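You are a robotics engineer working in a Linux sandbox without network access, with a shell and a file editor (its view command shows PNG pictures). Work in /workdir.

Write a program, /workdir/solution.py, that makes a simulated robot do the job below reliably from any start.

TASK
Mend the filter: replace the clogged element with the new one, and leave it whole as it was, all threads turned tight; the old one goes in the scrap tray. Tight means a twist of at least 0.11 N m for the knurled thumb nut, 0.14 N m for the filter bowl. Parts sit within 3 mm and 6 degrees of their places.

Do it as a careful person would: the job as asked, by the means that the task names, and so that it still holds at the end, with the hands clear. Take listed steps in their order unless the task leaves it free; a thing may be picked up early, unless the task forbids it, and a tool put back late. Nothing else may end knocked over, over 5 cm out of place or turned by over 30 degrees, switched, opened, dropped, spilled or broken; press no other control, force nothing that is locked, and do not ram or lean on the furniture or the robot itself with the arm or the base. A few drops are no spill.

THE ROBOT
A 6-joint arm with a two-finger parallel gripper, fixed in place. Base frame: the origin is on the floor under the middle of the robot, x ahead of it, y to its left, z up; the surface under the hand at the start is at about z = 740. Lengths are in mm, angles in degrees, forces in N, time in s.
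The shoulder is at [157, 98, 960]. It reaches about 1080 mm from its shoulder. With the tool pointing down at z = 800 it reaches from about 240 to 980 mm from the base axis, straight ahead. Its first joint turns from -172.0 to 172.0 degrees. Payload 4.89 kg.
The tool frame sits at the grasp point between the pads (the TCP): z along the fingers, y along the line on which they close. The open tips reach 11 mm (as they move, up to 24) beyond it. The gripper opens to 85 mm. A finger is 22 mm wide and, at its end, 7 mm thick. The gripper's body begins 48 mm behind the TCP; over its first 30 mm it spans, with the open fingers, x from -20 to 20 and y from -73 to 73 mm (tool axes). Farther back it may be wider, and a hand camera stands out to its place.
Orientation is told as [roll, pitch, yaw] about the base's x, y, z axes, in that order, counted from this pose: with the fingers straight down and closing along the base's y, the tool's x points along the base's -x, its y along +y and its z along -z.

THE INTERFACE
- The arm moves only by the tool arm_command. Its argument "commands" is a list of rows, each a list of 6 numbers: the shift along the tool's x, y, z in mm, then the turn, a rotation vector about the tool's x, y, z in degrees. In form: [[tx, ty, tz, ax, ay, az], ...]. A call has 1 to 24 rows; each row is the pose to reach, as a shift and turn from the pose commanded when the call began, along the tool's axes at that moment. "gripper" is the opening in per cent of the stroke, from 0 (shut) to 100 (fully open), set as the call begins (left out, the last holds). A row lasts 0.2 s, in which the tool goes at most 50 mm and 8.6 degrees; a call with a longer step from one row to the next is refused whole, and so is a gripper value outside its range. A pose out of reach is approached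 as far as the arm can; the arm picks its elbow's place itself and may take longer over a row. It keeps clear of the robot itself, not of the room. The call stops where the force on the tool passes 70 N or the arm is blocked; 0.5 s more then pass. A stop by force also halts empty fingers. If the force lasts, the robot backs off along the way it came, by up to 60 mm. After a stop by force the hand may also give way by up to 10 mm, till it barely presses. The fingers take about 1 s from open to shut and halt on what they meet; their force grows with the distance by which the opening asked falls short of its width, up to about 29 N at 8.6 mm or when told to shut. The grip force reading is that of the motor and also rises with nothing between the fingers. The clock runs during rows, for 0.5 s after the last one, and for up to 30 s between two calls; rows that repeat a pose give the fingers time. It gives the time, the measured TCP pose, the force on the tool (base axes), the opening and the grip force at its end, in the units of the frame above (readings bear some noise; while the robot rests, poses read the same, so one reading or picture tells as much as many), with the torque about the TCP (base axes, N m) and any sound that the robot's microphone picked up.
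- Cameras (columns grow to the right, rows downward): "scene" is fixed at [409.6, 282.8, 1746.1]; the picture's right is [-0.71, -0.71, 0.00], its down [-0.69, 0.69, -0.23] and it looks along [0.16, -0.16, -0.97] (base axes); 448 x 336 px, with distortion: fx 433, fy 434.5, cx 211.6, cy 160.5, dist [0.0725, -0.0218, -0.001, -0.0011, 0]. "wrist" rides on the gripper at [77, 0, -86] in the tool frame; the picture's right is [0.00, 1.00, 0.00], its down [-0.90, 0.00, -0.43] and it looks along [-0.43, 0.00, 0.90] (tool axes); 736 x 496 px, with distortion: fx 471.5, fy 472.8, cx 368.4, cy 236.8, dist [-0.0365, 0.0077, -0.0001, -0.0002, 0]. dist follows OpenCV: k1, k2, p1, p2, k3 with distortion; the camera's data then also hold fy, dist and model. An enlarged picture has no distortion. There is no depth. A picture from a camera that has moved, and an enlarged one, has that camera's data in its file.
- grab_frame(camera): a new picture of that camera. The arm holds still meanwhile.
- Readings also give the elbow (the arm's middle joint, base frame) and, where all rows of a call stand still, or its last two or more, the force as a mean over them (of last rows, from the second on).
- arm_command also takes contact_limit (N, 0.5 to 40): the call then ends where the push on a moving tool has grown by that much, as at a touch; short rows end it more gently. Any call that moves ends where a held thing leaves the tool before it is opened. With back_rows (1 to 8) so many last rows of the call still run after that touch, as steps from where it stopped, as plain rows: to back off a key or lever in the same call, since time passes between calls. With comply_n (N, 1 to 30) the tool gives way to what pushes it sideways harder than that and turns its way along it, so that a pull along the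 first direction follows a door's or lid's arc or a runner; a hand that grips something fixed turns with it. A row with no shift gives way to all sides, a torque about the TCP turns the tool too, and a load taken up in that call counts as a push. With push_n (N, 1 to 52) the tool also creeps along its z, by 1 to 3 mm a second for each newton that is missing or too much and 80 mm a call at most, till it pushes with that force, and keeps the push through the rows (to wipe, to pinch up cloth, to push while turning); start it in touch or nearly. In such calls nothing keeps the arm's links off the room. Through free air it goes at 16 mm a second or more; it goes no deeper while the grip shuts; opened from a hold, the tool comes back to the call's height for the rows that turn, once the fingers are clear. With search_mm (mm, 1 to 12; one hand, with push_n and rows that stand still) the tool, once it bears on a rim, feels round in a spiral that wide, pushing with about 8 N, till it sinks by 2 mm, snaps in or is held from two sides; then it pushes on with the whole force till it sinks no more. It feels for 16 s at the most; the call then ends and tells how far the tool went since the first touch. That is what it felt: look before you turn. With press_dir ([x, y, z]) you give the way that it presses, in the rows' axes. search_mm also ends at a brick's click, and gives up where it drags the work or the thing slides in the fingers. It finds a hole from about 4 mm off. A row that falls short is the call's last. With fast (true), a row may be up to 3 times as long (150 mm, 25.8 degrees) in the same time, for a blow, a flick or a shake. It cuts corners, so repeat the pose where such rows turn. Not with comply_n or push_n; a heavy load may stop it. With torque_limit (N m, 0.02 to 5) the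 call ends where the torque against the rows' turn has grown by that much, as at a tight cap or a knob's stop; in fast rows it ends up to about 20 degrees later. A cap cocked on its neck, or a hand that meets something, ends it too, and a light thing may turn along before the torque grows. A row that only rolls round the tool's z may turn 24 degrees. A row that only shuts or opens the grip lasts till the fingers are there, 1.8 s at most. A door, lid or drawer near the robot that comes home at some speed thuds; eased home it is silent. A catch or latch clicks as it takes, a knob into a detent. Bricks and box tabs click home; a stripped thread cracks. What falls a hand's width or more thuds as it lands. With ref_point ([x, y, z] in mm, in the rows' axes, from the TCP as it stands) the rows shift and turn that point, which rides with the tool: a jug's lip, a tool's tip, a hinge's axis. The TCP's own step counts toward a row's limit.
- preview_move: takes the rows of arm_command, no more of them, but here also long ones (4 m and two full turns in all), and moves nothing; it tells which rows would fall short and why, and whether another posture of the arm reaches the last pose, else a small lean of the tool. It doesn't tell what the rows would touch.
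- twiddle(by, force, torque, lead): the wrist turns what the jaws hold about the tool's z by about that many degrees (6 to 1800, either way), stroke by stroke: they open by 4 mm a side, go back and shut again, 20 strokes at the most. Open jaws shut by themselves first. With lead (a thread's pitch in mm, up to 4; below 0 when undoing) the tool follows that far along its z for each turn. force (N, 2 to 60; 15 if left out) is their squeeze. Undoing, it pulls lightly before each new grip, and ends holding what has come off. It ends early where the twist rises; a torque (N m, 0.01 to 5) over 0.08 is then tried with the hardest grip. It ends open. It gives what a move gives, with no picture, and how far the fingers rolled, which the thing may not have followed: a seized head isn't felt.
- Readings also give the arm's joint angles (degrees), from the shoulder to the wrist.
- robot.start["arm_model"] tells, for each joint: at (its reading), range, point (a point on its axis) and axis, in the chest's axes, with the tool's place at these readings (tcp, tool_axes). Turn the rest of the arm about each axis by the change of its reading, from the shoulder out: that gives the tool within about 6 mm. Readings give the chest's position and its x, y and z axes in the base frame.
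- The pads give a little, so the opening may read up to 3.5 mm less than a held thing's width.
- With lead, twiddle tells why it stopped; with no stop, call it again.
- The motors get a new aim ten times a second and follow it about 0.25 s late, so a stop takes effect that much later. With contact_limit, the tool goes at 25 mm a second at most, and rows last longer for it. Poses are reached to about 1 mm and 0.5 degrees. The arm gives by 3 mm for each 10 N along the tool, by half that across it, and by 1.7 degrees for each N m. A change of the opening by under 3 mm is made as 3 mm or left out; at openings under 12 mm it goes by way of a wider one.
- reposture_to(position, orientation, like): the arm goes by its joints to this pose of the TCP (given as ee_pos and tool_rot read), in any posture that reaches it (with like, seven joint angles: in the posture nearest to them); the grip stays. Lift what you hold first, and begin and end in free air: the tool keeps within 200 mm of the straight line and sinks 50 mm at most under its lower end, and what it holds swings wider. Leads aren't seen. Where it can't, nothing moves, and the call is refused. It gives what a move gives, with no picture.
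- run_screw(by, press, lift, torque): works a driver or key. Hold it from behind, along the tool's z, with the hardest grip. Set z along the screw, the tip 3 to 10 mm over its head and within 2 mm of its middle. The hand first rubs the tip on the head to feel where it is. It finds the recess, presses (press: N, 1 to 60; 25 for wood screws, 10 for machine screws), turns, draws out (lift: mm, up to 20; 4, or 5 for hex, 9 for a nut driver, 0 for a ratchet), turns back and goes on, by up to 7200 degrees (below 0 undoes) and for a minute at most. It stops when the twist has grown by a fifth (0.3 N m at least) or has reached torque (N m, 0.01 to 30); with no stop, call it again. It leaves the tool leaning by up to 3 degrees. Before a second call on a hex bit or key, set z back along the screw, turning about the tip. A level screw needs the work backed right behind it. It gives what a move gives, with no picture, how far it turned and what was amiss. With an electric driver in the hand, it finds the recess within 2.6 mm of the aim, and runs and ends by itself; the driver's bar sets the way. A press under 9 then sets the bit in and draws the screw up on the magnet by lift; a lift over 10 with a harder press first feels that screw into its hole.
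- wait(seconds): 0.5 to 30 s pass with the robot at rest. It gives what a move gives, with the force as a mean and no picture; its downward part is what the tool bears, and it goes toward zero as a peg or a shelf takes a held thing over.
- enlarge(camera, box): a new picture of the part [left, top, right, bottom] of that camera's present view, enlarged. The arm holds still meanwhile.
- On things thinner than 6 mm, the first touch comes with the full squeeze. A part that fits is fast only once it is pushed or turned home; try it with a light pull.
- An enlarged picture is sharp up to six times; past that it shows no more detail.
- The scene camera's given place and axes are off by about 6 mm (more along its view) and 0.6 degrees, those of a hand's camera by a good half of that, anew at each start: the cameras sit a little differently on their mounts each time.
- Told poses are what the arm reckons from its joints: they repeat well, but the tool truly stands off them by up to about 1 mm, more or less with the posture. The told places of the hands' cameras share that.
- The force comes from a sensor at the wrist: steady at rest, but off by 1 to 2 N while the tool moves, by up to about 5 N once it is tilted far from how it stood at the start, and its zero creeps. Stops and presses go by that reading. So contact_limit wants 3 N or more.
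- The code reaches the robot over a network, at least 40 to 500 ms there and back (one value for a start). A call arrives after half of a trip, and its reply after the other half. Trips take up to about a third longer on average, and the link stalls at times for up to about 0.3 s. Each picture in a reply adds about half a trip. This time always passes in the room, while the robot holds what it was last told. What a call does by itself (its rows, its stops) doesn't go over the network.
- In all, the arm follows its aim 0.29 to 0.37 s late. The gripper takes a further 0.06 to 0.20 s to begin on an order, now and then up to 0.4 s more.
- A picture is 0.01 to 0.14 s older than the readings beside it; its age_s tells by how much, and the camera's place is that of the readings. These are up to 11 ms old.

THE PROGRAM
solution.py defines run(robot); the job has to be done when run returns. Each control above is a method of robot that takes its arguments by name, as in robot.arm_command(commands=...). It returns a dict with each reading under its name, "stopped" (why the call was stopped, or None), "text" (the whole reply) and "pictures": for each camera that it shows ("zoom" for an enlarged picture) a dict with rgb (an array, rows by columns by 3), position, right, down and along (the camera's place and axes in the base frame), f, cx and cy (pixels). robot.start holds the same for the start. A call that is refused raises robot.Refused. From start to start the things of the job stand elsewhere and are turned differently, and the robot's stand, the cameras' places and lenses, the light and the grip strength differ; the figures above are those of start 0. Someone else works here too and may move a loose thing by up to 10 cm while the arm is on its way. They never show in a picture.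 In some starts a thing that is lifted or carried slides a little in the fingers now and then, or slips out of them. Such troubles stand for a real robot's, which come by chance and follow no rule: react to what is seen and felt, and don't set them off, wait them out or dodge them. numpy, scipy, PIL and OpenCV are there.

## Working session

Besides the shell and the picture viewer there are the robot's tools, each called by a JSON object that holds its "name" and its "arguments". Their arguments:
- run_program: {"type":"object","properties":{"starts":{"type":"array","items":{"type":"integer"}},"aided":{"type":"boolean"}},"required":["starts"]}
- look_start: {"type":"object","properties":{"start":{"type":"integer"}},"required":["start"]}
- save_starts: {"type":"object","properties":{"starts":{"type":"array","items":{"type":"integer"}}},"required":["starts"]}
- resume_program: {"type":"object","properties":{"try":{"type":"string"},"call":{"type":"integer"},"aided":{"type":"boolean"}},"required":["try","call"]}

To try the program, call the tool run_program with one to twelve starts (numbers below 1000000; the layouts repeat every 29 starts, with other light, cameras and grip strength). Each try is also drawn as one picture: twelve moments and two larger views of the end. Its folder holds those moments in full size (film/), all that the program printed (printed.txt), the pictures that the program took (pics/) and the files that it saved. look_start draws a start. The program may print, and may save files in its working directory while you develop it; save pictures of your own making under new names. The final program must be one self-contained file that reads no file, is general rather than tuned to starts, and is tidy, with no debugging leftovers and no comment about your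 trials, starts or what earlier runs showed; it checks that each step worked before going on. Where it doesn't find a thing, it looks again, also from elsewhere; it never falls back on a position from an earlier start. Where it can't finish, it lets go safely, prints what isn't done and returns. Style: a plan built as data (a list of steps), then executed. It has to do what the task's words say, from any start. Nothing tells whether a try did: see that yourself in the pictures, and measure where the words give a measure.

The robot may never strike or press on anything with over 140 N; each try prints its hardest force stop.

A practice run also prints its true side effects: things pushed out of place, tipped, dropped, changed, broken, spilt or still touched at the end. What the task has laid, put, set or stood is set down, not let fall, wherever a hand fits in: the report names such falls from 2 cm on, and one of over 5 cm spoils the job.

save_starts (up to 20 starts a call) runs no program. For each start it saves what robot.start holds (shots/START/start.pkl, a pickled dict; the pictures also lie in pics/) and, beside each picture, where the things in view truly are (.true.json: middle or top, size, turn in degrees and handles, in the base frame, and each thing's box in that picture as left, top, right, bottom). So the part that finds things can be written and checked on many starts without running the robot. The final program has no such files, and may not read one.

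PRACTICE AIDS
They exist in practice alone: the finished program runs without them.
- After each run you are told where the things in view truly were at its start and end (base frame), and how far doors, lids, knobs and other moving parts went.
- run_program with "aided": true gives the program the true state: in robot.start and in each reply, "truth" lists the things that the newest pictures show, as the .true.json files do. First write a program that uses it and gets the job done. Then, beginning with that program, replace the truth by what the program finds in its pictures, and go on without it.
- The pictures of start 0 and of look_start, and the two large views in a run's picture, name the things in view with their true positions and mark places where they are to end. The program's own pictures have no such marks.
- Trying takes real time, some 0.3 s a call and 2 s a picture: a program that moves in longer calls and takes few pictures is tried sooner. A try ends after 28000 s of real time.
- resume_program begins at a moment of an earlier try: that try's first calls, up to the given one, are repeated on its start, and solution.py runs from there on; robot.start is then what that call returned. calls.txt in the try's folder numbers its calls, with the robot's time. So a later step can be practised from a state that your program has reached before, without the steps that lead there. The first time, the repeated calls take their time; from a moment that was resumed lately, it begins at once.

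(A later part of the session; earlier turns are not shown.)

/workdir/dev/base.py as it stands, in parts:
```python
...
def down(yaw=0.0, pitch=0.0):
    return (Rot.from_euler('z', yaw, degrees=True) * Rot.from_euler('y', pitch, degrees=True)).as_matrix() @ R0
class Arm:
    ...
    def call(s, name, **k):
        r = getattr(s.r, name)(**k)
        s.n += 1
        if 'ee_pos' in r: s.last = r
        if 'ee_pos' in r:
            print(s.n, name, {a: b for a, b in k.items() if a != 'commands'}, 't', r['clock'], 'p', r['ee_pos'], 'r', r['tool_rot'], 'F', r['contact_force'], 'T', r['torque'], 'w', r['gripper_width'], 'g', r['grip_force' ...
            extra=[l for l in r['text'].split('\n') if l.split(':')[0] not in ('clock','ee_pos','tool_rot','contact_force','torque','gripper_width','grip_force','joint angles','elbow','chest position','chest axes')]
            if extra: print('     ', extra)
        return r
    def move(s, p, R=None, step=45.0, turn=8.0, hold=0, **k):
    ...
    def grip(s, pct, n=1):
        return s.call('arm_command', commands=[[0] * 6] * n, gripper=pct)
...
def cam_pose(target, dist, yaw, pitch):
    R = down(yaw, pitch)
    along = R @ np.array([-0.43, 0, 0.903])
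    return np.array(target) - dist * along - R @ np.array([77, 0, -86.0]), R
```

{"name": "run_program", "arguments": {"starts": [0], "aided": true}}

```text
start 0: the program ran to its end; ended at 17 s after 14 calls; force stops 0; side effects: none; picture: runs/004_start0/film.png
truly, at the start (base frame, mm): filter head middle [686.0, 140.0, 796.0], turned -121.0 degrees; new element middle [534.0, 428.0, 773.0], turned -107.0 degrees; filter bowl middle [686.0, 140.0, 833.0], turned -121.0 degrees; bowl guard middle [686.0, 140.0, 828.0], turned -121.0 degrees; scrap tray top [549.0, -48.0, 744.0], turned -78.0 degrees; scrap tray middle [549.0, -48.0, 752.0], turned -78.0 degrees
truly, at the end (base frame, mm): filter head middle [686.0, 140.0, 796.0], turned -121.0 degrees; new element middle [534.0, 428.0, 773.0], turned -107.0 degrees; filter bowl middle [686.0, 140.0, 833.0], turned -121.0 degrees; bowl guard middle [686.0, 140.0, 828.0], turned -121.0 degrees; scrap tray top [549.0, -48.0, 744.0], turned -78.0 degrees; filter service board middle [590.0, 423.0, 747.0], turned -87.0 degrees; air filter leaflet middle [909.0, 228.0, 873.0], turned -88.0 degrees
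p [591.5, 139.9, 1049.9] r [0.2, -25.4, 0.0] F [-1.2, -0.9, 0.6] T [0.1, -0.14, 0.06] w 85.2 g 0.0 j6 0.6  
      ["joints allow a turn about the tool's z of: [170.0, -170.0]"]
9 arm_command {} t 8.9 p [590.7, 139.7, 950.6] r [0.1, -24.6, 0.0] F [-0.9, -0.8, 1.5] T [0.09, -0.04, 0.05] w 85.2 g 0.1 j6 0.6  
      ["joints allow a turn about the tool's z of: [170.0, -170.0]"]
10 arm_command {} t 10.3 p [591.4, 140.2, 1049.1] r [-0.3, -25.1, 0.2] F [-1.2, -1.6, 0.3] T [0.18, -0.18, 0.1] w 85.2 g 0.2 j6 0.7  
      ["joints allow a turn about the tool's z of: [170.0, -170.0]"]
11 arm_command {} t 11.9 p [605.3, 189.4, 950.6] r [0.0, -25.0, -31.2] F [-0.5, -1.0, 0.5] T [0.17, -0.06, 0.05] w 85.2 g 0.1 j6 41.3  
      ["joints allow a turn about the tool's z of: [130.0, -210.0]"]
12 arm_command {} t 13.3 p [604.9, 188.3, 1050.2] r [0.3, -25.0, -31.4] F [-1.0, -0.9, 0.0] T [0.14, -0.17, 0.04] w 85.2 g 0.1 j6 41.2  
      ["joints allow a turn about the tool's z of: [130.0, -210.0]"]
13 arm_command {} t 15.1 p [686.3, 140.1, 929.6] r [0.0, 0.4, 0.4] F [0.3, -0.1, 0.9] T [0.01, 0.04, 0.0] w 85.2 g 0.0 j6 0.1  
      ["joints allow a turn about the tool's z of: [170.0, -170.0]"]
[{'name': 'filter head', 'centre': [686.0, 140.0, 796.0], 'size': [130.0, 100.0, 112.0], 'yaw': -121.0, 'tilt': 0, 'foot_top_z': [740.0, 852.0]}, {'name': 'new element', 'centre': [534.0, 428.0, 773.0], 'size': [28.0, 28.0, 38.0], 'yaw': -107.0, 'tilt': 0, 'foot_top_z': [754.0, 792.0]}, {'name': 'filter bowl', 'centre': [686.0, 140.0, 833.0], 'size': [49.0, 49.0, 93.0], 'yaw': -121.0, 'tilt': 0, 'foot_top_z': [786.0, 879.0]}, {'name': 'bowl guard', 'centre': [686.0, 140.0, 828.0], 'size': [56.0, 56.0, 84.0], 'yaw': -121.0, 'tilt': 0, 'foot_top_z': [786.0, 870.0]}, {'name': 'scrap tray', 'top': [549.0, -48.0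, 744.0], 'size': [104.0, 104.0], 'yaw': -78.0}, {'name': 'air filter leaflet', 'centre': [909.0, 228.0, 873.0], 'size': [420.0, 193.0, 265.0], 'yaw': -88.0, 'tilt': 0, 'foot_top_z': [740.0, 1005.0]}, {'name': 'scrap tray', 'centre': [549.0, -48.0, 752.0], 'size': [110.0, 110.0, 25.0], 'yaw': -78.0, 'tilt': 0, 'foot_top_z': [740.0, 765.0]}, {'name': 'filter service board', 'centre': [590.0, 423.0, 747.0], 'size': [220.0, 160.0, 14.0], 'yaw': -87.0, 'tilt': 0, 'foot_top_z': [740.0, 754.0]}]
14 arm_command {} t 17.3 p [559.8, 423.4, 899.4] r [-0.1, -0.2, -0.2] F [0.3, -0.5, 0.0] T [0.09, 0.03, -0.02] w 85.2 g 0.0 j6 28.7  
      ["joints allow a turn about the tool's z of: [140.0, -200.0]"]
```

```bash
cd /workdir && ls runs/004_start0 runs/004_start0/pics; head -c 5000 runs/004_start0/printed.txt; cat runs/004_start0/calls.txt | head -20
```

```text
runs/004_start0:
calls.txt
film
film.png
pics
printed.txt
solution.py

runs/004_start0/pics:
000_scene.json
000_scene.png
000_wrist.json
000_wrist.png
003_zoom.json
003_zoom.png
004_zoom.json
004_zoom.png
006_zoom.json
006_zoom.png
007_zoom.json
007_zoom.png
008_zoom.json
008_zoom.png
[{'name': 'filter head', 'centre': [686.0, 140.0, 796.0], 'size': [130.0, 100.0, 112.0], 'yaw': -121.0, 'tilt': 0, 'foot_top_z': [740.0, 852.0]}, {'name': 'new element', 'centre': [534.0, 428.0, 773.0], 'size': [28.0, 28.0, 38.0], 'yaw': -107.0, 'tilt': 0, 'foot_top_z': [754.0, 792.0]}, {'name': 'filter bowl', 'centre': [686.0, 140.0, 833.0], 'size': [49.0, 49.0, 93.0], 'yaw': -121.0, 'tilt': 0, 'foot_top_z': [786.0, 879.0]}, {'name': 'bowl guard', 'centre': [686.0, 140.0, 828.0], 'size': [56.0, 56.0, 84.0], 'yaw': -121.0, 'tilt': 0, 'foot_top_z': [786.0, 870.0]}, {'name': 'scrap tray', 'top': [549.0, -48.0, 744.0], 'size': [104.0, 104.0], 'yaw':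 -78.0}, {'name': 'scrap tray', 'centre': [549.0, -48.0, 752.0], 'size': [110.0, 110.0, 25.0], 'yaw': -78.0, 'tilt': 0, 'foot_top_z': [740.0, 765.0]}]
1 arm_command {} t 3.1 p [599.6, 200.5, 1060.4] r [-0.1, 0.0, 0.0] F [0.3, -0.2, 0.0] T [0.01, 0.02, -0.01] w 85.2 g 0.0 j6 7.0  
      ["joints allow a turn about the tool's z of: [160.0, -180.0]"]
2 arm_command {} t 4.8 p [680.5, 249.5, 1040.2] r [0.0, -30.0, -0.1] F [-1.4, -1.8, 0.9] T [0.2, -0.16, 0.13] w 85.2 g 0.1 j6 11.1  
      ["joints allow a turn about the tool's z of: [160.0, -180.0]"]
dict_keys(['stopped', 'text', 'clock', 'ee_pos', 'tool_rot', 'contact_force', 'torque', 'gripper_width', 'grip_force', 'joint angles', 'elbow', "joints allow a turn about the tool's z of", 'chest position', 'chest axes', 'truth', 'pictures']) dict_keys([])
8 arm_command {} t 7.5 p [591.5, 139.9, 1049.9] r [0.2, -25.4, 0.0] F [-1.2, -0.9, 0.6] T [0.1, -0.14, 0.06] w 85.2 g 0.0 j6 0.6  
      ["joints allow a turn about the tool's z of: [170.0, -170.0]"]
9 arm_command {} t 8.9 p [590.7, 139.7, 950.6] r [0.1, -24.6, 0.0] F [-0.9, -0.8, 1.5] T [0.09, -0.04, 0.05] w 85.2 g 0.1 j6 0.6  
      ["joints allow a turn about the tool's z of: [170.0, -170.0]"]
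10 arm_command {} t 10.3 p [591.4, 140.2, 1049.1] r [-0.3, -25.1, 0.2] F [-1.2, -1.6, 0.3] T [0.18, -0.18, 0.1] w 85.2 g 0.2 j6 0.7  
      ["joints allow a turn about the tool's z of: [170.0, -170.0]"]
11 arm_command {} t 11.9 p [605.3, 189.4, 950.6] r [0.0, -25.0, -31.2] F [-0.5, -1.0, 0.5] T [0.17, -0.06, 0.05] w 85.2 g 0.1 j6 41.3  
      ["joints allow a turn about the tool's z of: [130.0, -210.0]"]
12 arm_command {} t 13.3 p [604.9, 188.3, 1050.2] r [0.3, -25.0, -31.4] F [-1.0, -0.9, 0.0] T [0.14, -0.17, 0.04] w 85.2 g 0.1 j6 41.2  
      ["joints allow a turn about the tool's z of: [130.0, -210.0]"]
13 arm_command {} t 15.1 p [686.3, 140.1, 929.6] r [0.0, 0.4, 0.4] F [0.3, -0.1, 0.9] T [0.01, 0.04, 0.0] w 85.2 g 0.0 j6 0.1  
      ["joints allow a turn about the tool's z of: [170.0, -170.0]"]
[{'name': 'filter head', 'centre': [686.0, 140.0, 796.0], 'size': [130.0, 100.0, 112.0], 'yaw': -121.0, 'tilt': 0, 'foot_top_z': [740.0, 852.0]}, {'name': 'new element', 'centre': [534.0, 428.0, 773.0], 'size': [28.0, 28.0, 38.0], 'yaw': -107.0, 'tilt': 0, 'foot_top_z': [754.0, 792.0]}, {'name': 'filter bowl', 'centre': [686.0, 140.0, 833.0], 'size': [49.0, 49.0, 93.0], 'yaw': -121.0, 'tilt': 0, 'foot_top_z': [786.0, 879.0]}, {'name': 'bowl guard', 'centre': [686.0, 140.0, 828.0], 'size': [56.0, 56.0, 84.0], 'yaw': -121.0, 'tilt': 0, 'foot_top_z': [786.0, 870.0]}, {'name': 'scrap tray', 'top': [549.0, -48.0, 744.0], 'size': [104.0, 104.0], 'yaw': -78.0}, {'name': 'air filter leaflet', 'centre': [909.0, 228.0, 873.0], 'size': [420.0, 193.0, 265.0], 'yaw': -88.0, 'tilt': 0, 'foot_top_z': [740.0, 1005.0]}, {'name': 'scrap tray', 'centre': [549.0, -48.0, 752.0], 'size': [110.0, 110.0, 25.0], 'yaw': -78.0, 'tilt': 0, 'foot_top_z': [740.0, 765.0]}, {'name': 'filter service board',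 'centre': [590.0, 423.0, 747.0], 'size': [220.0, 160.0, 14.0], 'yaw': -87.0, 'tilt': 0, 'foot_top_z': [740.0, 754.0]}]
14 arm_command {} t 17.3 p [559.8, 423.4, 899.4] r [-0.1, -0.2, -0.2] F [0.3, -0.5, 0.0] T [0.09, 0.03, -0.02] w 85.2 g 0.0 j6 28.7  
      ["joints allow a turn about the tool's z of: [140.0, -200.0]"]
1 3.1 s arm_command
2 4.8 s arm_command
3 5.0 s enlarge
4 5.2 s enlarge
5 5.4 s enlarge
6 5.6 s enlarge
7 5.8 s enlarge
8 7.5 s arm_command
9 8.9 s arm_command
10 10.3 s arm_command
11 11.9 s arm_command
12 13.3 s arm_command
13 15.1 s arm_command
14 17.3 s arm_command
```

View /workdir/runs/004_start0/pics/003_zoom.png

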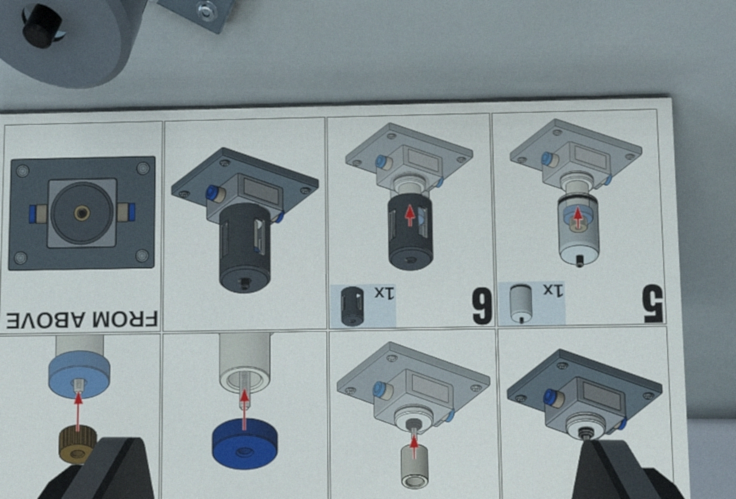

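```bash
cd /workdir && sed -i "s/'chest position','chest axes')\]/'chest position','chest axes',\"joints allow a turn about the tool's z of\")]/" dev/base.py && cat > dev/e1.py <<'E'
def run(robot):
    a = Arm(robot)
    H = np.array([686, 140, 0.])
    a.move([600, 200, 1060], down(0))
    r=a.move([660, 230, 1040], down(0, -48))
    a.call('grab_frame', camera='wrist')
    a.call('enlarge', camera='wrist', box=[130, 100, 400, 380])
    a.call('enlarge', camera='wrist', box=[350, 100, 620, 380])
    p, R = cam_pose(H + [0, 0, 830], 260, -31, -35)
    a.move(p + [0, 0, 100], R)
    a.move(p, R)
    a.call('grab_frame', camera='wrist')
    a.call('enlarge', camera='wrist', box=[200, 100, 540, 380])
    a.move(p + [0, 0, 100], R)
    r=a.move(H + [0, 0, 930], down(0))
    a.call('grab_frame', camera='wrist')
    a.move([590, 423, 930], down(0))
    a.call('grab_frame', camera='wrist')
    a.move([500, 423, 900], down(0,-25))
    a.call('grab_frame', camera='wrist')
    a.move([590, 423, 930], down(0))
    a.move(H + [0, 0, 930], down(-31))
    a.move(H + [0, 0, 850], down(-31), contact_limit=10)
    a.grip(40, 3)
    a.move(H + [0, 0, 855], down(-31), hold=3)
    a.move(H + [0, 0, 960], down(-31), contact_limit=15)
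    a.call('grab_frame', camera='wrist')
    a.call('enlarge', camera='scene', box=[120, 80, 220, 180])
E
cat dev/base.py dev/e1.py > solution.py
```

```text
(no output)
```

{"name": "run_program", "arguments": {"starts": [0], "aided": true}}

```text
start 0: the program ran to its end; ended at 34 s after 24 calls; force stops 0; side effects: filter guard is still touched; picture: runs/005_start0/film.png
truly, at the start (base frame, mm): filter head middle [686.0, 140.0, 796.0], turned -121.0 degrees; new element middle [534.0, 428.0, 773.0], turned -107.0 degrees; filter bowl middle [686.0, 140.0, 833.0], turned -121.0 degrees; bowl guard middle [686.0, 140.0, 828.0], turned -121.0 degrees; scrap tray top [549.0, -48.0, 744.0], turned -78.0 degrees; scrap tray middle [549.0, -48.0, 752.0], turned -78.0 degrees
truly, at the end (base frame, mm): filter head middle [686.0, 140.0, 796.0], turned -121.0 degrees; new element middle [534.0, 428.0, 773.0], turned -107.0 degrees; baffle disc middle [686.0, 140.0, 839.0], turned -121.0 degrees; knurled thumb nut middle [686.0, 140.0, 851.0], turned -121.0 degrees; filter bowl middle [686.0, 140.0, 833.0], turned -121.0 degrees; bowl guard middle [686.0, 140.0, 938.0], turned -121.0 degrees; clogged element middle [686.0, 140.0, 815.0], turned -121.0 degrees; scrap tray top [549.0, -48.0, 744.0], turned -78.0 degrees; air filter leaflet middle [909.0, 228.0, 873.0], turned -88.0 degrees; scrap tray middle [549.0, -48.0, 752.0], turned -78.0 degrees; filter service board middle [590.0, 423.0, 747.0], turned -87.0 degrees
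1 arm_command {} t 3.1 p [599.6, 200.5, 1060.4] r [-0.1, 0.0, 0.0] F [0.3, -0.2, 0.0] T [0.01, 0.02, -0.01] w 85.2 g 0.0 j6 7.0  
2 arm_command {} t 5.3 p [660.1, 229.5, 1040.9] r [0.3, -48.0, -0.1] F [-2.7, -2.9, 1.5] T [0.22, -0.17, 0.3] w 85.2 g 0.1 j6 8.3  
6 arm_command {} t 7.7 p [588.7, 198.8, 1031.7] r [0.2, -35.3, -31.0] F [-0.7, -0.9, 0.4] T [0.15, -0.09, 0.07] w 85.2 g 0.0 j6 42.7  
7 arm_command {} t 9.1 p [587.3, 198.5, 931.6] r [-0.1, -34.6, -31.3] F [-1.1, -0.9, 0.7] T [0.13, -0.13, 0.09] w 85.2 g 0.1 j6 43.3  
10 arm_command {} t 10.9 p [588.5, 198.9, 1032.1] r [-0.2, -35.1, -30.7] F [-1.5, -0.8, -0.2] T [0.08, -0.24, 0.08] w 85.2 g 0.1 j6 42.7  
11 arm_command {} t 12.9 p [686.3, 139.9, 930.1] r [0.1, 0.0, 0.1] F [0.3, -0.3, 0.0] T [0.02, 0.05, -0.03] w 85.2 g 0.0 j6 0.5  
13 arm_command {} t 15.3 p [590.7, 423.8, 929.0] r [-0.2, -0.2, 0.0] F [0.2, -0.4, 0.0] T [0.07, 0.03, -0.01] w 85.2 g 0.1 j6 27.3  
15 arm_command {} t 17.1 p [500.5, 423.5, 900.6] r [0.2, -25.1, 0.0] F [-0.7, -1.4, 0.7] T [0.19, -0.06, 0.09] w 85.2 g 0.1 j6 34.3  
17 arm_command {} t 19.0 p [590.0, 422.4, 929.6] r [-0.2, 0.3, -0.2] F [0.3, -0.3, -0.1] T [0.03, 0.05, -0.01] w 85.2 g 0.0 j6 27.4  
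18 arm_command {} t 21.2 p [686.0, 139.6, 929.6] r [0.1, 0.2, -31.1] F [0.0, 0.3, -0.1] T [-0.05, 0.0, -0.02] w 85.2 g 0.1 j6 31.6  
19 arm_command {'contact_limit': 10} t 25.2 p [685.3, 140.2, 849.7] r [-0.1, -0.3, -31.1] F [0.1, 0.0, 0.6] T [0.0, 0.01, -0.01] w 85.2 g 0.1 j6 31.8  
20 arm_command {'gripper': 40} t 27.2 p [685.4, 140.1, 850.2] r [-0.1, -0.3, -31.1] F [-0.1, 0.3, 1.2] T [0.0, -0.07, 0.0] w 55.6 g 29.2 j6 31.8  
      ['mean force: [0.04, 0.25, 0.85]']
21 arm_command {} t 28.8 p [686.3, 139.9, 854.0] r [0.0, 0.2, -30.6] F [-0.3, -0.1, -0.8] T [0.0, -0.04, 0.0] w 55.6 g 28.0 j6 31.2  
      ['mean force: [-0.53, -0.17, -0.71]', 'heard: pop']
22 arm_command {'contact_limit': 15} t 33.9 p [686.0, 140.2, 960.5] r [0.1, 0.1, -31.1] F [0.0, -0.2, -1.1] T [0.03, 0.01, -0.02] w 55.6 g 28.8 j6 31.7
```

```bash
cd /workdir && cat > dev/mont.py <<'E'
import sys
from PIL import Image
out=sys.argv[1]; cols=int(sys.argv[2]); fs=sys.argv[3:]
ims=[Image.open(f).convert('RGB') for f in fs]
w=max(i.width for i in ims); h=max(i.height for i in ims)
W=Image.new('RGB',(w*cols,h*((len(ims)+cols-1)//cols)))
for k,i in enumerate(ims): W.paste(i,((k%cols)*w,(k//cols)*h))
W.save(out); print(W.size)
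E
ls runs/005_start0/pics/*.png; cd runs/005_start0/pics; python3 /workdir/dev/mont.py /workdir/pics/m.png 2 $(ls *.png | grep -v 000_)
```

```text
runs/005_start0/pics/000_scene.png
runs/005_start0/pics/000_wrist.png
runs/005_start0/pics/004_wrist.png
runs/005_start0/pics/005_zoom.png
runs/005_start0/pics/006_zoom.png
runs/005_start0/pics/009_wrist.png
runs/005_start0/pics/010_zoom.png
runs/005_start0/pics/014_wrist.png
runs/005_start0/pics/016_wrist.png
runs/005_start0/pics/019_wrist.png
runs/005_start0/pics/028_wrist.png
runs/005_start0/pics/029_zoom.png
(1472, 2495)
```

View /workdir/pics/m.png

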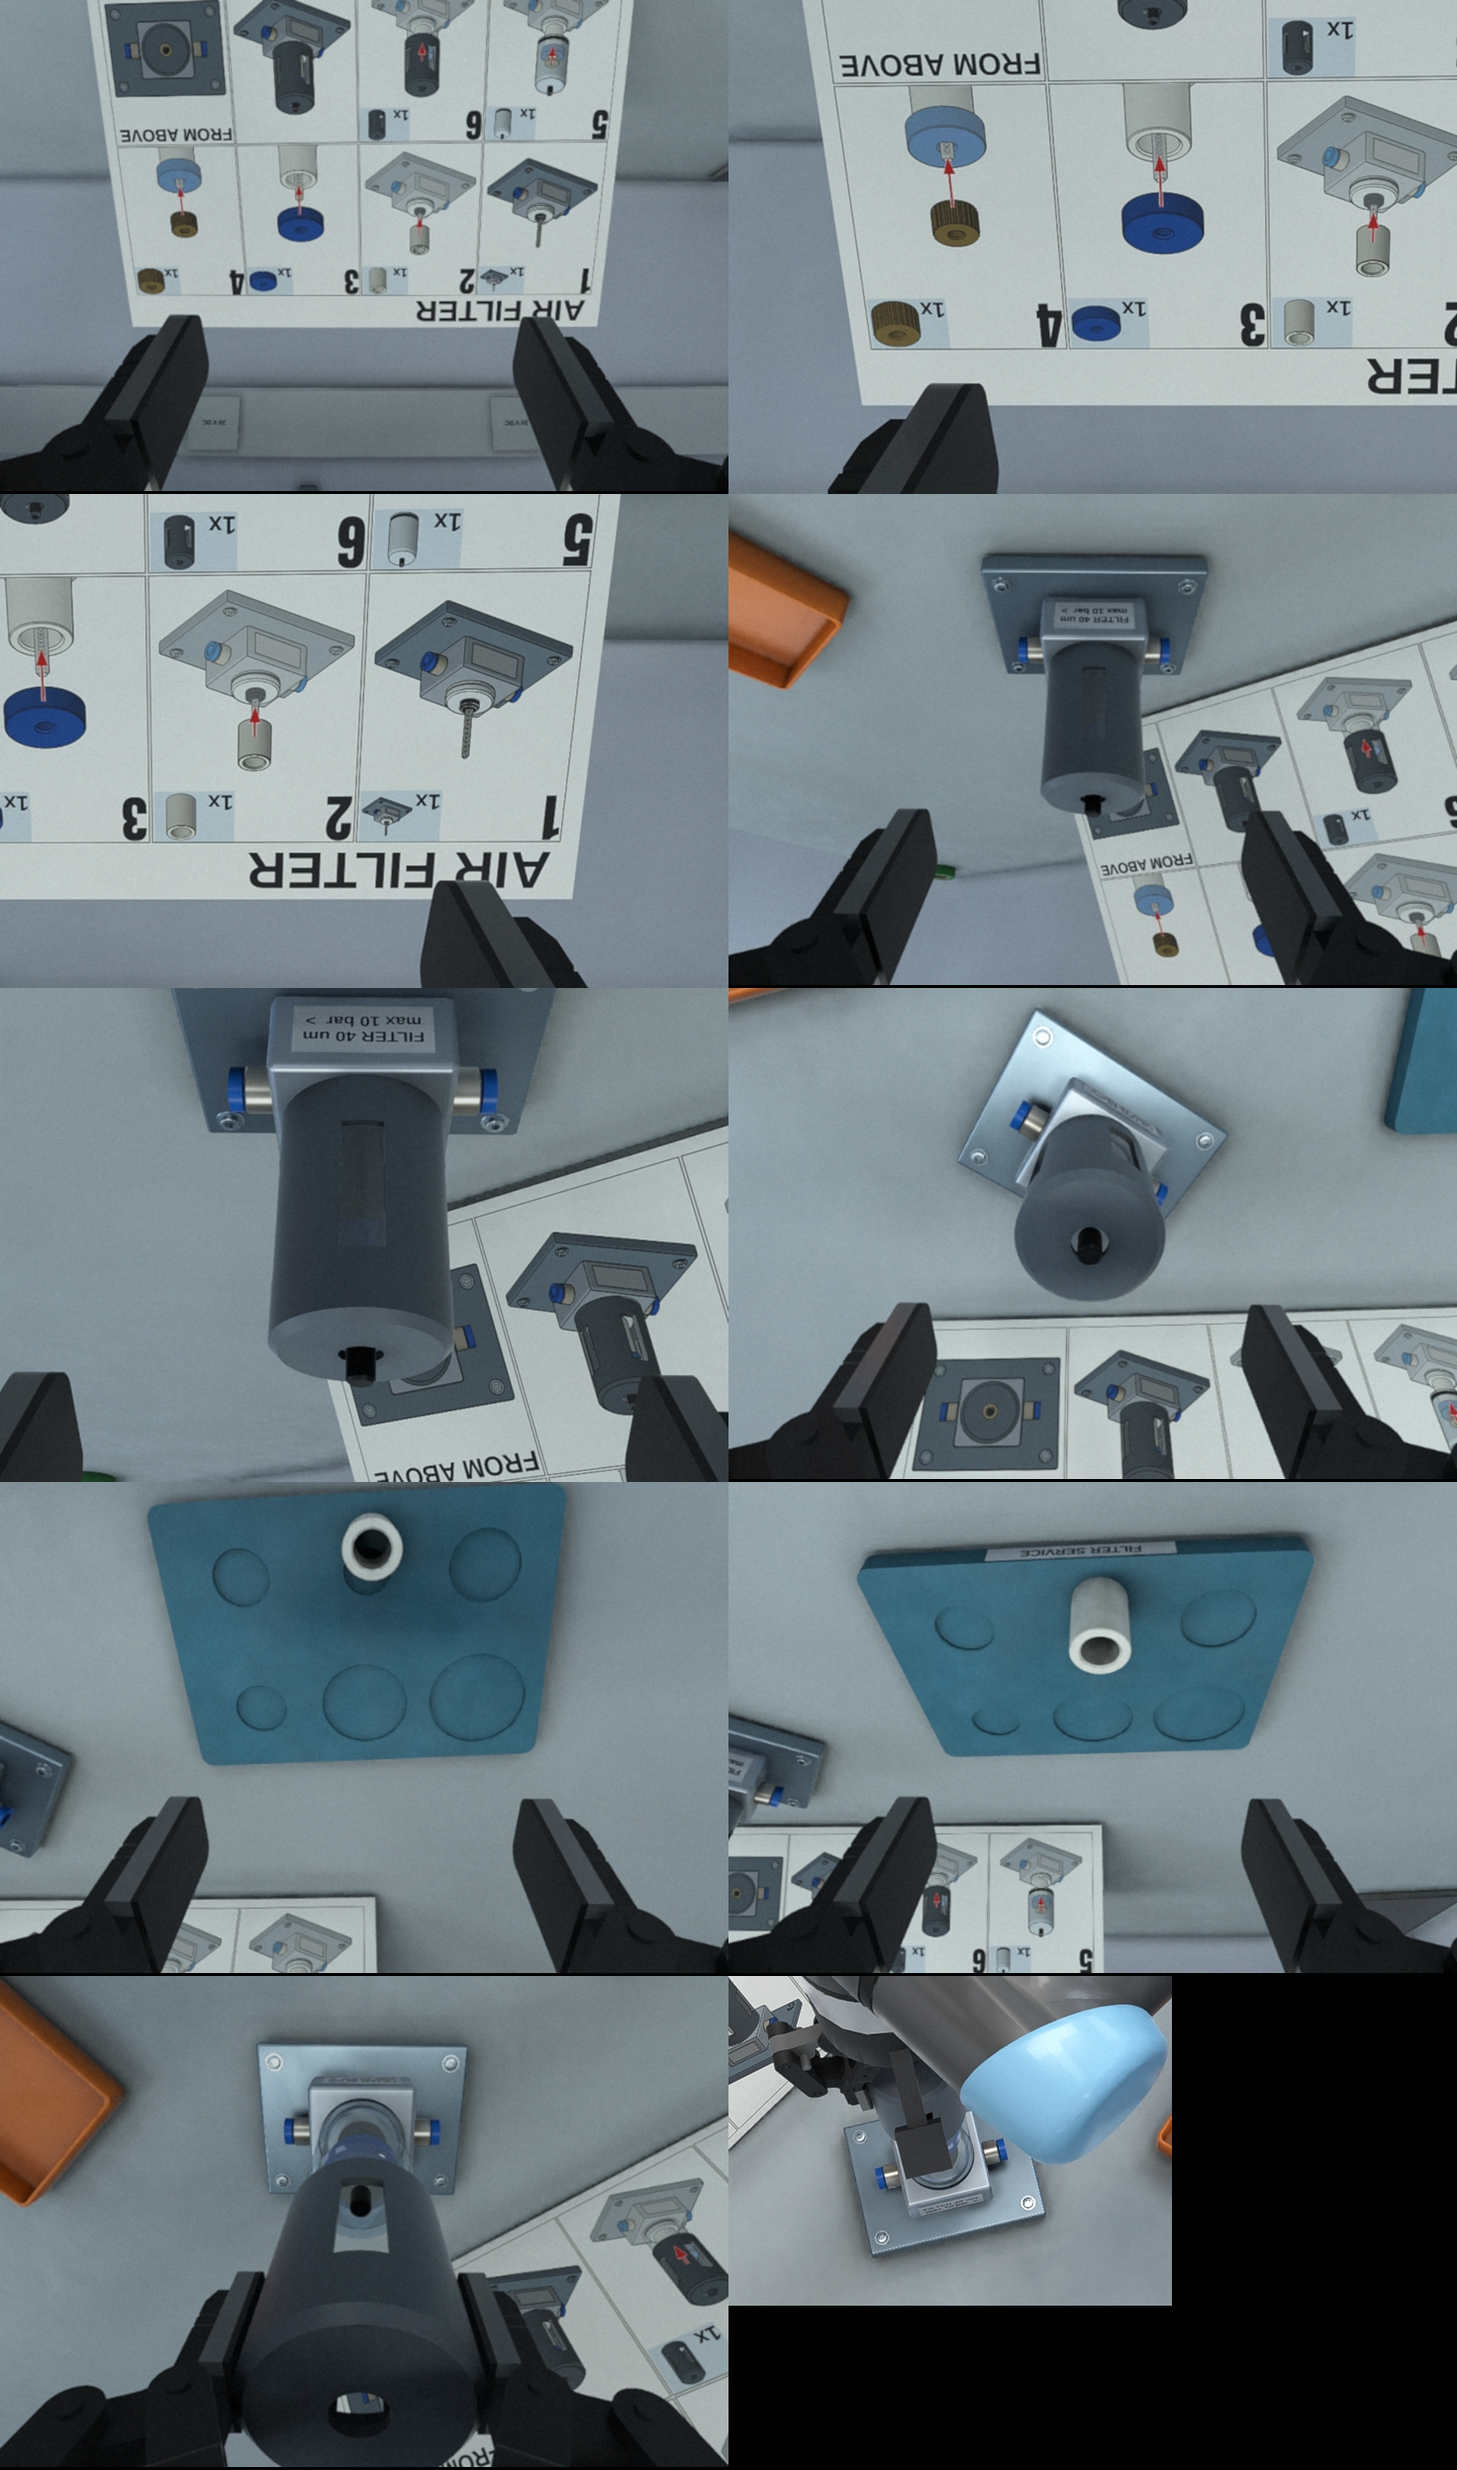

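```bash
cd /workdir && cat > dev/e1.py <<'E'
def run(robot):
    a = Arm(robot)
    pc, Rc = a.p, a.R
    def go(p, R, hold=0, **k):
        nonlocal pc, Rc
        p=np.array(p,float)
        d = Rc.T @ (p - pc)
        w = Rot.from_matrix(Rc.T @ R).as_rotvec(degrees=True)
        n = max(1, int(np.ceil(max(np.linalg.norm(d) / 45, np.linalg.norm(w) / 8))))
        rows = [list(map(float, np.r_[d, w] * (i + 1) / n)) for i in range(n)]
        rows += [rows[-1]]*hold
        a.r = robot
        r = robot.arm_command(commands=rows, **k); a.last=r
        pc, Rc = p, R
        print(np.round(p,1), 'err', np.round(a.p - p, 1), np.round(Rot.from_matrix(a.R @ R.T).as_rotvec(degrees=True), 1), r['stopped'], r['clock'])
    go([600, 140, 1000], down(0))
    go([600, 140, 1000], down(0))
    go([600, 140, 1000], down(0), hold=5)
    go([600, 140, 950], down(0))
    go([600, 140, 950], down(0))
    go([600, 140, 900], down(0), hold=5)
    go([600, 140, 890], down(0))
    go([600, 140, 880], down(0))
    go([600, 140, 879], down(0))
    go([600, 140, 878], down(0))
    go([600, 140, 877], down(0))
    go([600.5, 140, 877], down(0))
    go([601, 140, 877], down(0))
    go([601.5, 140, 877], down(0))
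    go([601.7, 140, 877], down(0))
    go([601.9, 140, 877], down(0))
    go([601.9, 140.3, 877], down(0))
    go([601.9, 140.6, 877], down(0))
    go([601.9, 140.9, 877], down(0))
    go([600, 140, 900], down(0), contact_limit=5)
    go([600, 140, 860], down(0), contact_limit=5)
    go([600, 140, 900], down(0), contact_limit=5)
    go([600, 140, 860], down(0), contact_limit=5)
    go([600, 140, 950], down(0))
    go([600, 140, 950], down(90))
    go([600, 140, 950], down(-90))
    go([600, 140, 950], down(0))
    go([600, 340, 950], down(0))
    go([600, 140, 950], down(0))
    go([600, 340, 950], down(0))
    go([600, 140, 950], down(0))
    for i in range(4):
        r=robot.wait(seconds=2); print(r['ee_pos'], r['tool_rot'], r['contact_force'], r['torque'], r.get('mean force'))
    print(r['text'])
    print(robot.preview_move(commands=[[0,0,100,0,0,0],[-500,0,100,0,0,0]])['text'])
    r=robot.preview_move(commands=[[0,0,100,0,0,0],[0,0,100,0,0,170],[0,0,100,0,0,200]]); print(r)
E
cat dev/base.py dev/e1.py > solution.py
```

```text
(no output)
```

{"name": "run_program", "arguments": {"starts": [0], "aided": true}}

```text
start 0: the program ran to its end; ended at 63 s after 37 calls; force stops 0; side effects: none; picture: runs/006_start0/film.png
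truly, at the start (base frame, mm): filter head middle [686.0, 140.0, 796.0], turned -121.0 degrees; new element middle [534.0, 428.0, 773.0], turned -107.0 degrees; filter bowl middle [686.0, 140.0, 833.0], turned -121.0 degrees; bowl guard middle [686.0, 140.0, 828.0], turned -121.0 degrees; scrap tray top [549.0, -48.0, 744.0], turned -78.0 degrees; scrap tray middle [549.0, -48.0, 752.0], turned -78.0 degrees
truly, at the end (base frame, mm): filter head middle [686.0, 140.0, 796.0], turned -121.0 degrees; new element middle [534.0, 428.0, 773.0], turned -107.0 degrees; filter bowl middle [686.0, 140.0, 833.0], turned -121.0 degrees; bowl guard middle [686.0, 140.0, 828.0], turned -121.0 degrees; clogged element middle [686.0, 140.0, 815.0], turned -121.0 degrees; scrap tray top [549.0, -48.0, 744.0], turned -78.0 degrees; scrap tray middle [549.0, -48.0, 752.0], turned -78.0 degrees; air filter leaflet middle [909.0, 228.0, 873.0], turned -88.0 degrees; filter service board middle [590.0, 423.0, 747.0], turned -87.0 degrees
6] [-0.2 -0.2 -0.3] None 50.8
[600. 140. 950.] err [0.3 0.  0.8] [ 0.1 -0.3 -0.2] None 52.6
[600.3, 140.0, 950.8] [0.0, -0.2, -0.3] [0.3, 0.1, -0.2] [-0.01, 0.06, 0.0] [0.28, 0.13, 0.01]
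[600.3, 140.0, 950.8] [0.0, -0.2, -0.3] [0.1, 0.2, 0.0] [-0.02, 0.03, 0.0] [0.29, 0.15, -0.04]
[600.3, 140.0, 950.8] [0.0, -0.2, -0.3] [0.2, 0.3, -0.1] [-0.03, 0.05, 0.0] [0.25, 0.2, -0.01]
[600.3, 140.0, 950.8] [0.0, -0.2, -0.3] [0.2, 0.3, -0.1] [-0.02, 0.05, 0.0] [0.21, 0.25, -0.01]
clock: 63.1
ee_pos: [600.3, 140.0, 950.8]
tool_rot: [0.0, -0.2, -0.3]
contact_force: [0.2, 0.3, -0.1]
mean force: [0.21, 0.25, -0.01]
torque: [-0.02, 0.05, 0.0]
gripper_width: 85.2
grip_force: 0.1
joint angles: [0.6, 12.7, 0.0, 105.0, 117.9, 90.0, 0.9]
elbow: [154.0, 8.0, 1374.9]
chest position: [0.0, -0.1, 959.9]
chest axes: [[1.0, 0.0, 0.0], [0.0, 1.0, 0.0], [0.0, 0.0, 1.0]]
would fall short: row 2 (row 2: joint 3 at its end (1 is at the shoulder); short by 134.0 mm and 0.0 degrees; no clear posture reaches the last pose from here)
{'stopped': None, 'text': 'would fall short: row 3 (row 3: joint 6 at its end (1 is at the shoulder); short by 2.0 mm and 25.0 degrees; another posture of the arm reaches the last pose)', 'would fall short': 'row 3 (row 3: joint 6 at its end (1 is at the shoulder); short by 2.0 mm and 25.0 degrees; another posture of the arm reaches the last pose)', 'truth': [{'name': 'filter head', 'centre': [686.0, 140.0, 796.0], 'size': [130.0, 100.0, 112.0], 'yaw': -121.0, 'tilt': 0, 'foot_top_z': [740.0, 852.0]}, {'name': 'new element', 'centre': [534.0, 428.0, 773.0], 'size': [28.0, 28.0, 38.0], 'yaw': -107.0, 'tilt': 0, 'foot_top_z': [754.0, 792.0]}, {'name': 'filter bowl', 'centre': [686.0, 140.0, 833.0], 'size': [49.0, 49.0, 93.0], 'yaw': -121.0, 'tilt': 0, 'foot_top_z': [786.0, 879.0]}, {'name': 'bowl guard', 'centre': [686.0, 140.0, 828.0], 'size': [56.0, 56.0, 84.0], 'yaw': -121.0, 'tilt': 0, 'foot_top_z': [786.0, 870.0]}, {'name': 'scrap tray', 'top': [549.0, -48.0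, 744.0], 'size': [104.0, 104.0], 'yaw': -78.0}, {'name': 'scrap tray', 'centre': [549.0, -48.0, 752.0], 'size': [110.0, 110.0, 25.0], 'yaw': -78.0, 'tilt': 0, 'foot_top_z': [740.0, 765.0]}, {'name': 'air filter leaflet', 'centre': [909.0, 228.0, 873.0], 'size': [420.0, 193.0, 265.0], 'yaw': -88.0, 'tilt': 0, 'foot_top_z': [740.0, 1005.0]}, {'name': 'filter service board', 'centre': [590.0, 423.0, 747.0], 'size': [220.0, 160.0, 14.0], 'yaw': -87.0, 'tilt': 0, 'foot_top_z': [740.0, 754.0]}], 'pictures': {}}
```

```bash
cd /workdir && head -32 runs/006_start0/printed.txt
```

```text
[ 600.  140. 1000.] err [-0.2  0.6  0.5] [-0.2  0.   0. ] None 2.8
[ 600.  140. 1000.] err [-0.2  0.2  0.6] [ 0.  -0.1  0. ] None 3.8
[ 600.  140. 1000.] err [-0.2  0.2  0.6] [ 0.  -0.1  0. ] None 5.8
[600. 140. 950.] err [0.5 0.3 0.8] [0. 0. 0.] None 7.0
[600. 140. 950.] err [0.3 0.3 0.8] [ 0.  -0.1  0. ] None 8.1
[600. 140. 900.] err [0.2 0.2 0.4] [ 0.  -0.1  0. ] None 10.3
[600. 140. 890.] err [0.2 0.2 0.6] [0. 0. 0.] None 11.3
[600. 140. 880.] err [0.5 0.1 0.5] [0. 0. 0.] None 12.3
[600. 140. 879.] err [0.3 0.4 0.6] [ 0.  -0.1  0. ] None 13.3
[600. 140. 878.] err [0.2 0.4 0.4] [ 0.  -0.1  0. ] None 14.3
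[600. 140. 877.] err [0.5 0.3 0.4] [ 0.  -0.1  0. ] None 15.3
[600.5 140.  877. ] err [0.  0.2 0.4] [ 0.  -0.1  0. ] None 16.3
[601. 140. 877.] err [0.5 0.2 0.4] [0. 0. 0.] None 17.3
[601.5 140.  877. ] err [-0.2  0.2  0.5] [ 0.  -0.1  0. ] None 18.3
[601.7 140.  877. ] err [-0.4  0.2  0.5] [ 0.  -0.1  0. ] None 19.3
[601.9 140.  877. ] err [-0.6  0.2  0.5] [ 0.  -0.1  0. ] None 20.3
[601.9 140.3 877. ] err [-0.6 -0.1  0.5] [ 0.  -0.1  0. ] None 21.3
[601.9 140.6 877. ] err [0.3 0.4 0.6] [ 0.  -0.1  0. ] None 22.3
[601.9 140.9 877. ] err [0.3 0.1 0.6] [ 0.  -0.1  0. ] None 23.4
[600. 140. 900.] err [0.  0.2 0.3] [ 0.  -0.1  0. ] None 25.1
[600. 140. 860.] err [-0.1  0.2  0.5] [0. 0. 0.] None 27.5
[600. 140. 900.] err [0.  0.6 0.4] [ 0.  -0.1  0. ] None 29.9
[600. 140. 860.] err [-0.3  0.3  0.9] [0. 0. 0.] None 32.3
[600. 140. 950.] err [-0.3  0.5  0.2] [ 0.  -0.2  0. ] None 33.5
[600. 140. 950.] err [-0.1  0.6  0.5] [ 0.   0.  -0.1] None 36.8
[600. 140. 950.] err [0.1 0.5 0.7] [-0.2  0.  -0.2] None 42.2
[600. 140. 950.] err [0.3 0.4 0.9] [-0.  -0.2 -0.2] None 45.4
[600. 340. 950.] err [0.2 0.5 0.5] [-0.2 -0.2 -0.3] None 47.2
[600. 140. 950.] err [-0.7  0.  -0.2] [ 0.1 -0.3 -0.2] None 49.0
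[600. 340. 950.] err [-0.4  0.1  0.6] [-0.2 -0.2 -0.3] None 50.8
[600. 140. 950.] err [0.3 0.  0.8] [ 0.1 -0.3 -0.2] None 52.6
[600.3, 140.0, 950.8] [0.0, -0.2, -0.3] [0.3, 0.1, -0.2] [-0.01, 0.06, 0.0] [0.28, 0.13, 0.01]
```

```bash
cd /workdir && cat > dev/base.py <<'E'
import numpy as np, cv2, pickle
from scipy.spatial.transform import Rotation as Rot
R0 = np.diag([-1.0, 1.0, -1.0])
def rot_of(rpy): return Rot.from_euler('xyz', rpy, degrees=True).as_matrix() @ R0
def rpy_of(R): return Rot.from_matrix(R @ R0).as_euler('xyz', degrees=True)
def down(yaw=0.0, pitch=0.0):
    return (Rot.from_euler('z', yaw, degrees=True) * Rot.from_euler('y', pitch, degrees=True)).as_matrix() @ R0
SKIP=('clock','ee_pos','tool_rot','contact_force','torque','gripper_width','grip_force','joint angles','elbow','chest position','chest axes',"joints allow a turn about the tool's z of",'mean force')
class Arm:
    def __init__(s, robot):
        s.r = robot; s.last = robot.start; s.n = 0
        s.sync()
    def sync(s):
        f = s.R.T @ np.array(s.last['contact_force'])
        f = f if np.linalg.norm(f) > 2.5 else 0 * f
        s.pc, s.Rc = s.p - s.R @ (f * [.15, .15, .3]), s.R
    @property
    def p(s): return np.array(s.last['ee_pos'], float)
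    @property
    def R(s): return rot_of(s.last['tool_rot'])
    def call(s, name, **k):
        r = getattr(s.r, name)(**k)
        s.n += 1
        if 'ee_pos' in r and name not in ('grab_frame','enlarge'):
            s.last = r
            print(s.n, name[:4], *[f'{a}={b}' for a, b in k.items() if a != 'commands'], 't', r['clock'], 'p', *r['ee_pos'], 'r', *r['tool_rot'], 'F', *r.get('mean force',r['contact_force']), 'T', *r['torque'], 'w', r['gripper_width'], 'g', r['grip_force'], 'j6', r['joint angles'][-1], *[l for l in r['text'].split('\n') if l.split(':')[0] not in SKIP])
            if name not in ('arm_command','wait') or r['stopped'] or 'push_n' in k or 'comply_n' in k: s.sync()
        return r
    def move(s, p, R=None, step=45.0, turn=8.0, hold=0, **k):
        p = np.array(p, float)
        R = s.Rc if R is None else R
        while True:
            d = s.Rc.T @ (p - s.pc)
            w = Rot.from_matrix(s.Rc.T @ R).as_rotvec(degrees=True)
            n = max(1, int(np.ceil(max(np.linalg.norm(d) / step, np.linalg.norm(w) / turn))))
            m = min(n, 24 - hold)
            rows = [list(map(float, np.r_[d, w] * (i + 1) / n)) for i in range(m)]
            if m == n: rows += [rows[-1]] * hold
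            s.pc = s.pc + s.Rc @ d * m / n
            s.Rc = s.Rc @ Rot.from_rotvec(w * m / n, degrees=True).as_matrix()
            r = s.call('arm_command', commands=rows, **k)
            if m == n or r['stopped']: return r
    def dz(s, dz, **k): return s.move(s.pc + [0, 0, dz], **k)
    def z(s, z, **k): return s.move([s.pc[0], s.pc[1], z], **k)
    def grip(s, mm, n=1):
        return s.call('arm_command', commands=[[0] * 6] * n, gripper=float(np.clip(mm/.85,0,100)))
    def pic(s, cam='wrist'): return s.call('grab_frame', camera=cam)
    def truth(s, *names):
        T = {t['name']: t for t in s.last['truth']}
        for n in names: print('   TRUE', n, [ (t['centre'], t['yaw'], t['tilt']) for k,t in T.items() if n in k and 'centre' in t])
        return T
def cam_pose(target, dist, yaw, pitch):
    R = down(yaw, pitch)
    along = R @ np.array([-0.43, 0, 0.903])
    return np.array(target) - dist * along - R @ np.array([77, 0, -86.0]), R
E
cat > dev/e1.py <<'E'
def run(robot):
    a = Arm(robot)
    H = np.array([686, 140, 0.])
    a.move([560, 240, 900], down(0))
    for w in (85, 70, 56, 46, 36, 28, 22, 0):
        a.grip(w)
        a.move([560, 240, 772], down(0))
        a.z(745, contact_limit=4, step=1.5)
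        a.call('wait', seconds=0.5)
        a.z(775)
    a.move([560, 240, 930], down(0), gripper=100)
    a.move(H + [0, 0, 930], down(0))
    a.move(H + [0, 0, 850], down(0), contact_limit=10)
    a.grip(40, 3)
    a.move(H + [0, 0, 856], hold=3, step=1)
    a.move(H + [0, 0, 960])
    a.move([630, 495, 960])
    a.z(830)
    a.z(800, contact_limit=4, step=2)
    a.grip(85)
    a.truth('guard')
    a.z(960)
    a.pic()
    a.move(H + [0, 0, 960])
    a.move(H + [0, 0, 930], down(0))
    a.pic()
    a.move(H + [0, 0, 855], down(0), contact_limit=10)
    a.grip(30, 3)
    a.call('twiddle', by=-1800, force=40, lead=-2)
    a.truth('bowl')
    a.pic()
E
cat dev/base.py dev/e1.py > solution.py
```

```text
(no output)
```

{"name": "run_program", "arguments": {"starts": [0], "aided": true}}

```text
start 0: the program ran to its end; ended at 161 s after 60 calls; force stops 0; side effects: none; picture: runs/007_start0/film.png
truly, at the start (base frame, mm): filter head middle [686.0, 140.0, 796.0], turned -121.0 degrees; new element middle [534.0, 428.0, 773.0], turned -107.0 degrees; filter bowl middle [686.0, 140.0, 833.0], turned -121.0 degrees; bowl guard middle [686.0, 140.0, 828.0], turned -121.0 degrees; scrap tray top [549.0, -48.0, 744.0], turned -78.0 degrees; scrap tray middle [549.0, -48.0, 752.0], turned -78.0 degrees
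truly, at the end (base frame, mm): filter head middle [686.0, 140.0, 796.0], turned -121.0 degrees; new element middle [534.0, 428.0, 773.0], turned -107.0 degrees; baffle disc middle [686.0, 140.0, 839.0], turned -121.0 degrees; knurled thumb nut middle [686.0, 140.0, 851.0], turned -121.0 degrees; filter bowl middle [686.0, 140.0, 836.0], turned -151.0 degrees; bowl guard middle [628.0, 495.0, 795.0], turned -121.0 degrees; clogged element middle [686.0, 140.0, 815.0], turned -121.0 degrees; scrap tray top [549.0, -48.0, 744.0], turned -78.0 degrees; air filter leaflet middle [909.0, 228.0, 873.0], turned -88.0 degrees; scrap tray middle [549.0, -48.0, 752.0], turned -78.0 degrees; filter service board middle [590.0, 423.0, 747.0], turned -87.0 degrees
ed by as much as was asked; the commanded pose now lies on the row's line, as far along as the tool got
40 wait seconds=0.5 t 60.0 p 559.7 239.9 764.1 r 0.0 -0.1 0.0 F 0.34 -0.4 0.76 T 0.05 0.05 0.01 w 0.0 g 20.9 j6 11.7
41 arm_ t 61.0 p 559.5 239.8 775.2 r 0.0 -0.1 0.0 F 0.1 0.2 -0.3 T -0.04 0.03 -0.03 w 0.0 g 21.1 j6 11.7
42 arm_ gripper=100 t 62.6 p 559.2 239.9 929.9 r 0.2 0.0 0.0 F 0.5 -0.2 -0.4 T 0.03 0.09 -0.01 w 85.2 g 0.2 j6 11.6
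43 arm_ t 64.3 p 685.1 139.6 930.5 r 0.2 0.1 0.0 F -0.1 -0.1 0.1 T -0.01 -0.01 -0.02 w 85.2 g 0.0 j6 0.5
44 arm_ contact_limit=10 t 68.3 p 685.6 139.7 850.7 r -0.1 -0.1 0.0 F 0.4 0.1 0.5 T -0.01 0.06 0.01 w 85.2 g 0.0 j6 0.6
45 arm_ gripper=47.05882352941177 t 70.3 p 685.6 139.4 851.0 r -0.1 -0.1 0.0 F 0.31 -0.78 0.96 T -0.02 0.04 0.01 w 56.4 g 28.2 j6 0.6
46 arm_ t 72.9 p 685.5 139.9 855.9 r -0.1 -0.1 0.0 F 0.03 0.04 -0.91 T -0.01 -0.02 -0.03 w 56.4 g 29.3 j6 0.6 heard: pop
47 arm_ t 74.4 p 685.2 140.4 960.3 r -0.1 -0.1 0.0 F 0.3 0.0 -0.9 T 0.02 0.05 -0.02 w 56.4 g 28.4 j6 0.6
48 arm_ t 77.7 p 630.0 494.6 961.1 r 0.0 -0.1 0.0 F 0.0 0.1 -0.9 T -0.02 0.0 -0.01 w 56.4 g 28.9 j6 30.8
49 arm_ t 80.1 p 629.4 495.4 830.7 r 0.0 -0.1 0.0 F -0.2 0.2 -0.8 T -0.02 -0.02 0.0 w 56.4 g 28.5 j6 30.8
50 arm_ contact_limit=4 t 82.5 p 629.5 495.5 818.9 r 0.0 -0.2 0.0 F 0.3 0.0 1.0 T -0.02 0.0 0.01 w 56.4 g 28.8 j6 30.9 stopped in row 9: the force on the tool changed by as much as was asked; the commanded pose now lies on the row's line, as far along as the tool got
51 arm_ gripper=100.0 t 84.1 p 629.5 495.6 818.9 r 0.0 -0.2 0.0 F 0.2 -0.02 0.73 T -0.03 0.03 0.02 w 85.2 g 0.1 j6 30.8
   TRUE guard [([628.0, 495.0, 795.0], -121.0, 3)]
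52 arm_ t 85.7 p 629.6 495.1 959.8 r 0.0 -0.2 0.0 F 0.0 -0.4 -0.6 T 0.06 0.01 -0.02 w 85.2 g 0.0 j6 30.8
54 arm_ t 88.3 p 686.0 139.0 959.7 r 0.1 -0.2 0.0 F -0.1 -0.1 -0.3 T -0.02 0.0 -0.02 w 85.2 g 0.1 j6 0.4
55 arm_ t 89.3 p 686.1 139.5 929.6 r -0.1 0.0 0.0 F -0.1 -0.3 0.4 T 0.04 -0.01 0.0 w 85.2 g 0.1 j6 0.5
57 arm_ contact_limit=10 t 93.5 p 686.4 139.6 854.8 r -0.1 0.1 0.0 F 0.0 0.2 0.5 T -0.03 0.01 -0.01 w 85.2 g 0.1 j6 0.5
58 arm_ gripper=35.294117647058826 t 95.7 p 686.4 139.7 855.0 r 0.0 0.1 0.0 F 0.1 0.69 0.96 T 0.01 -0.01 0.02 w 48.8 g 28.9 j6 0.5
59 twid by=-1800 force=40 lead=-2 t 160.9 p 686.3 139.5 860.4 r -0.3 0.8 150.4 F 0.11 0.05 -0.44 T -0.04 0.03 -0.01 w 72.8 g 0.1 j6 -149.8 fingers rolled: -691.0 strokes: 6
   TRUE bowl [([686.0, 140.0, 836.0], -151.0, 0), ([628.0, 495.0, 795.0], -121.0, 3)]
```

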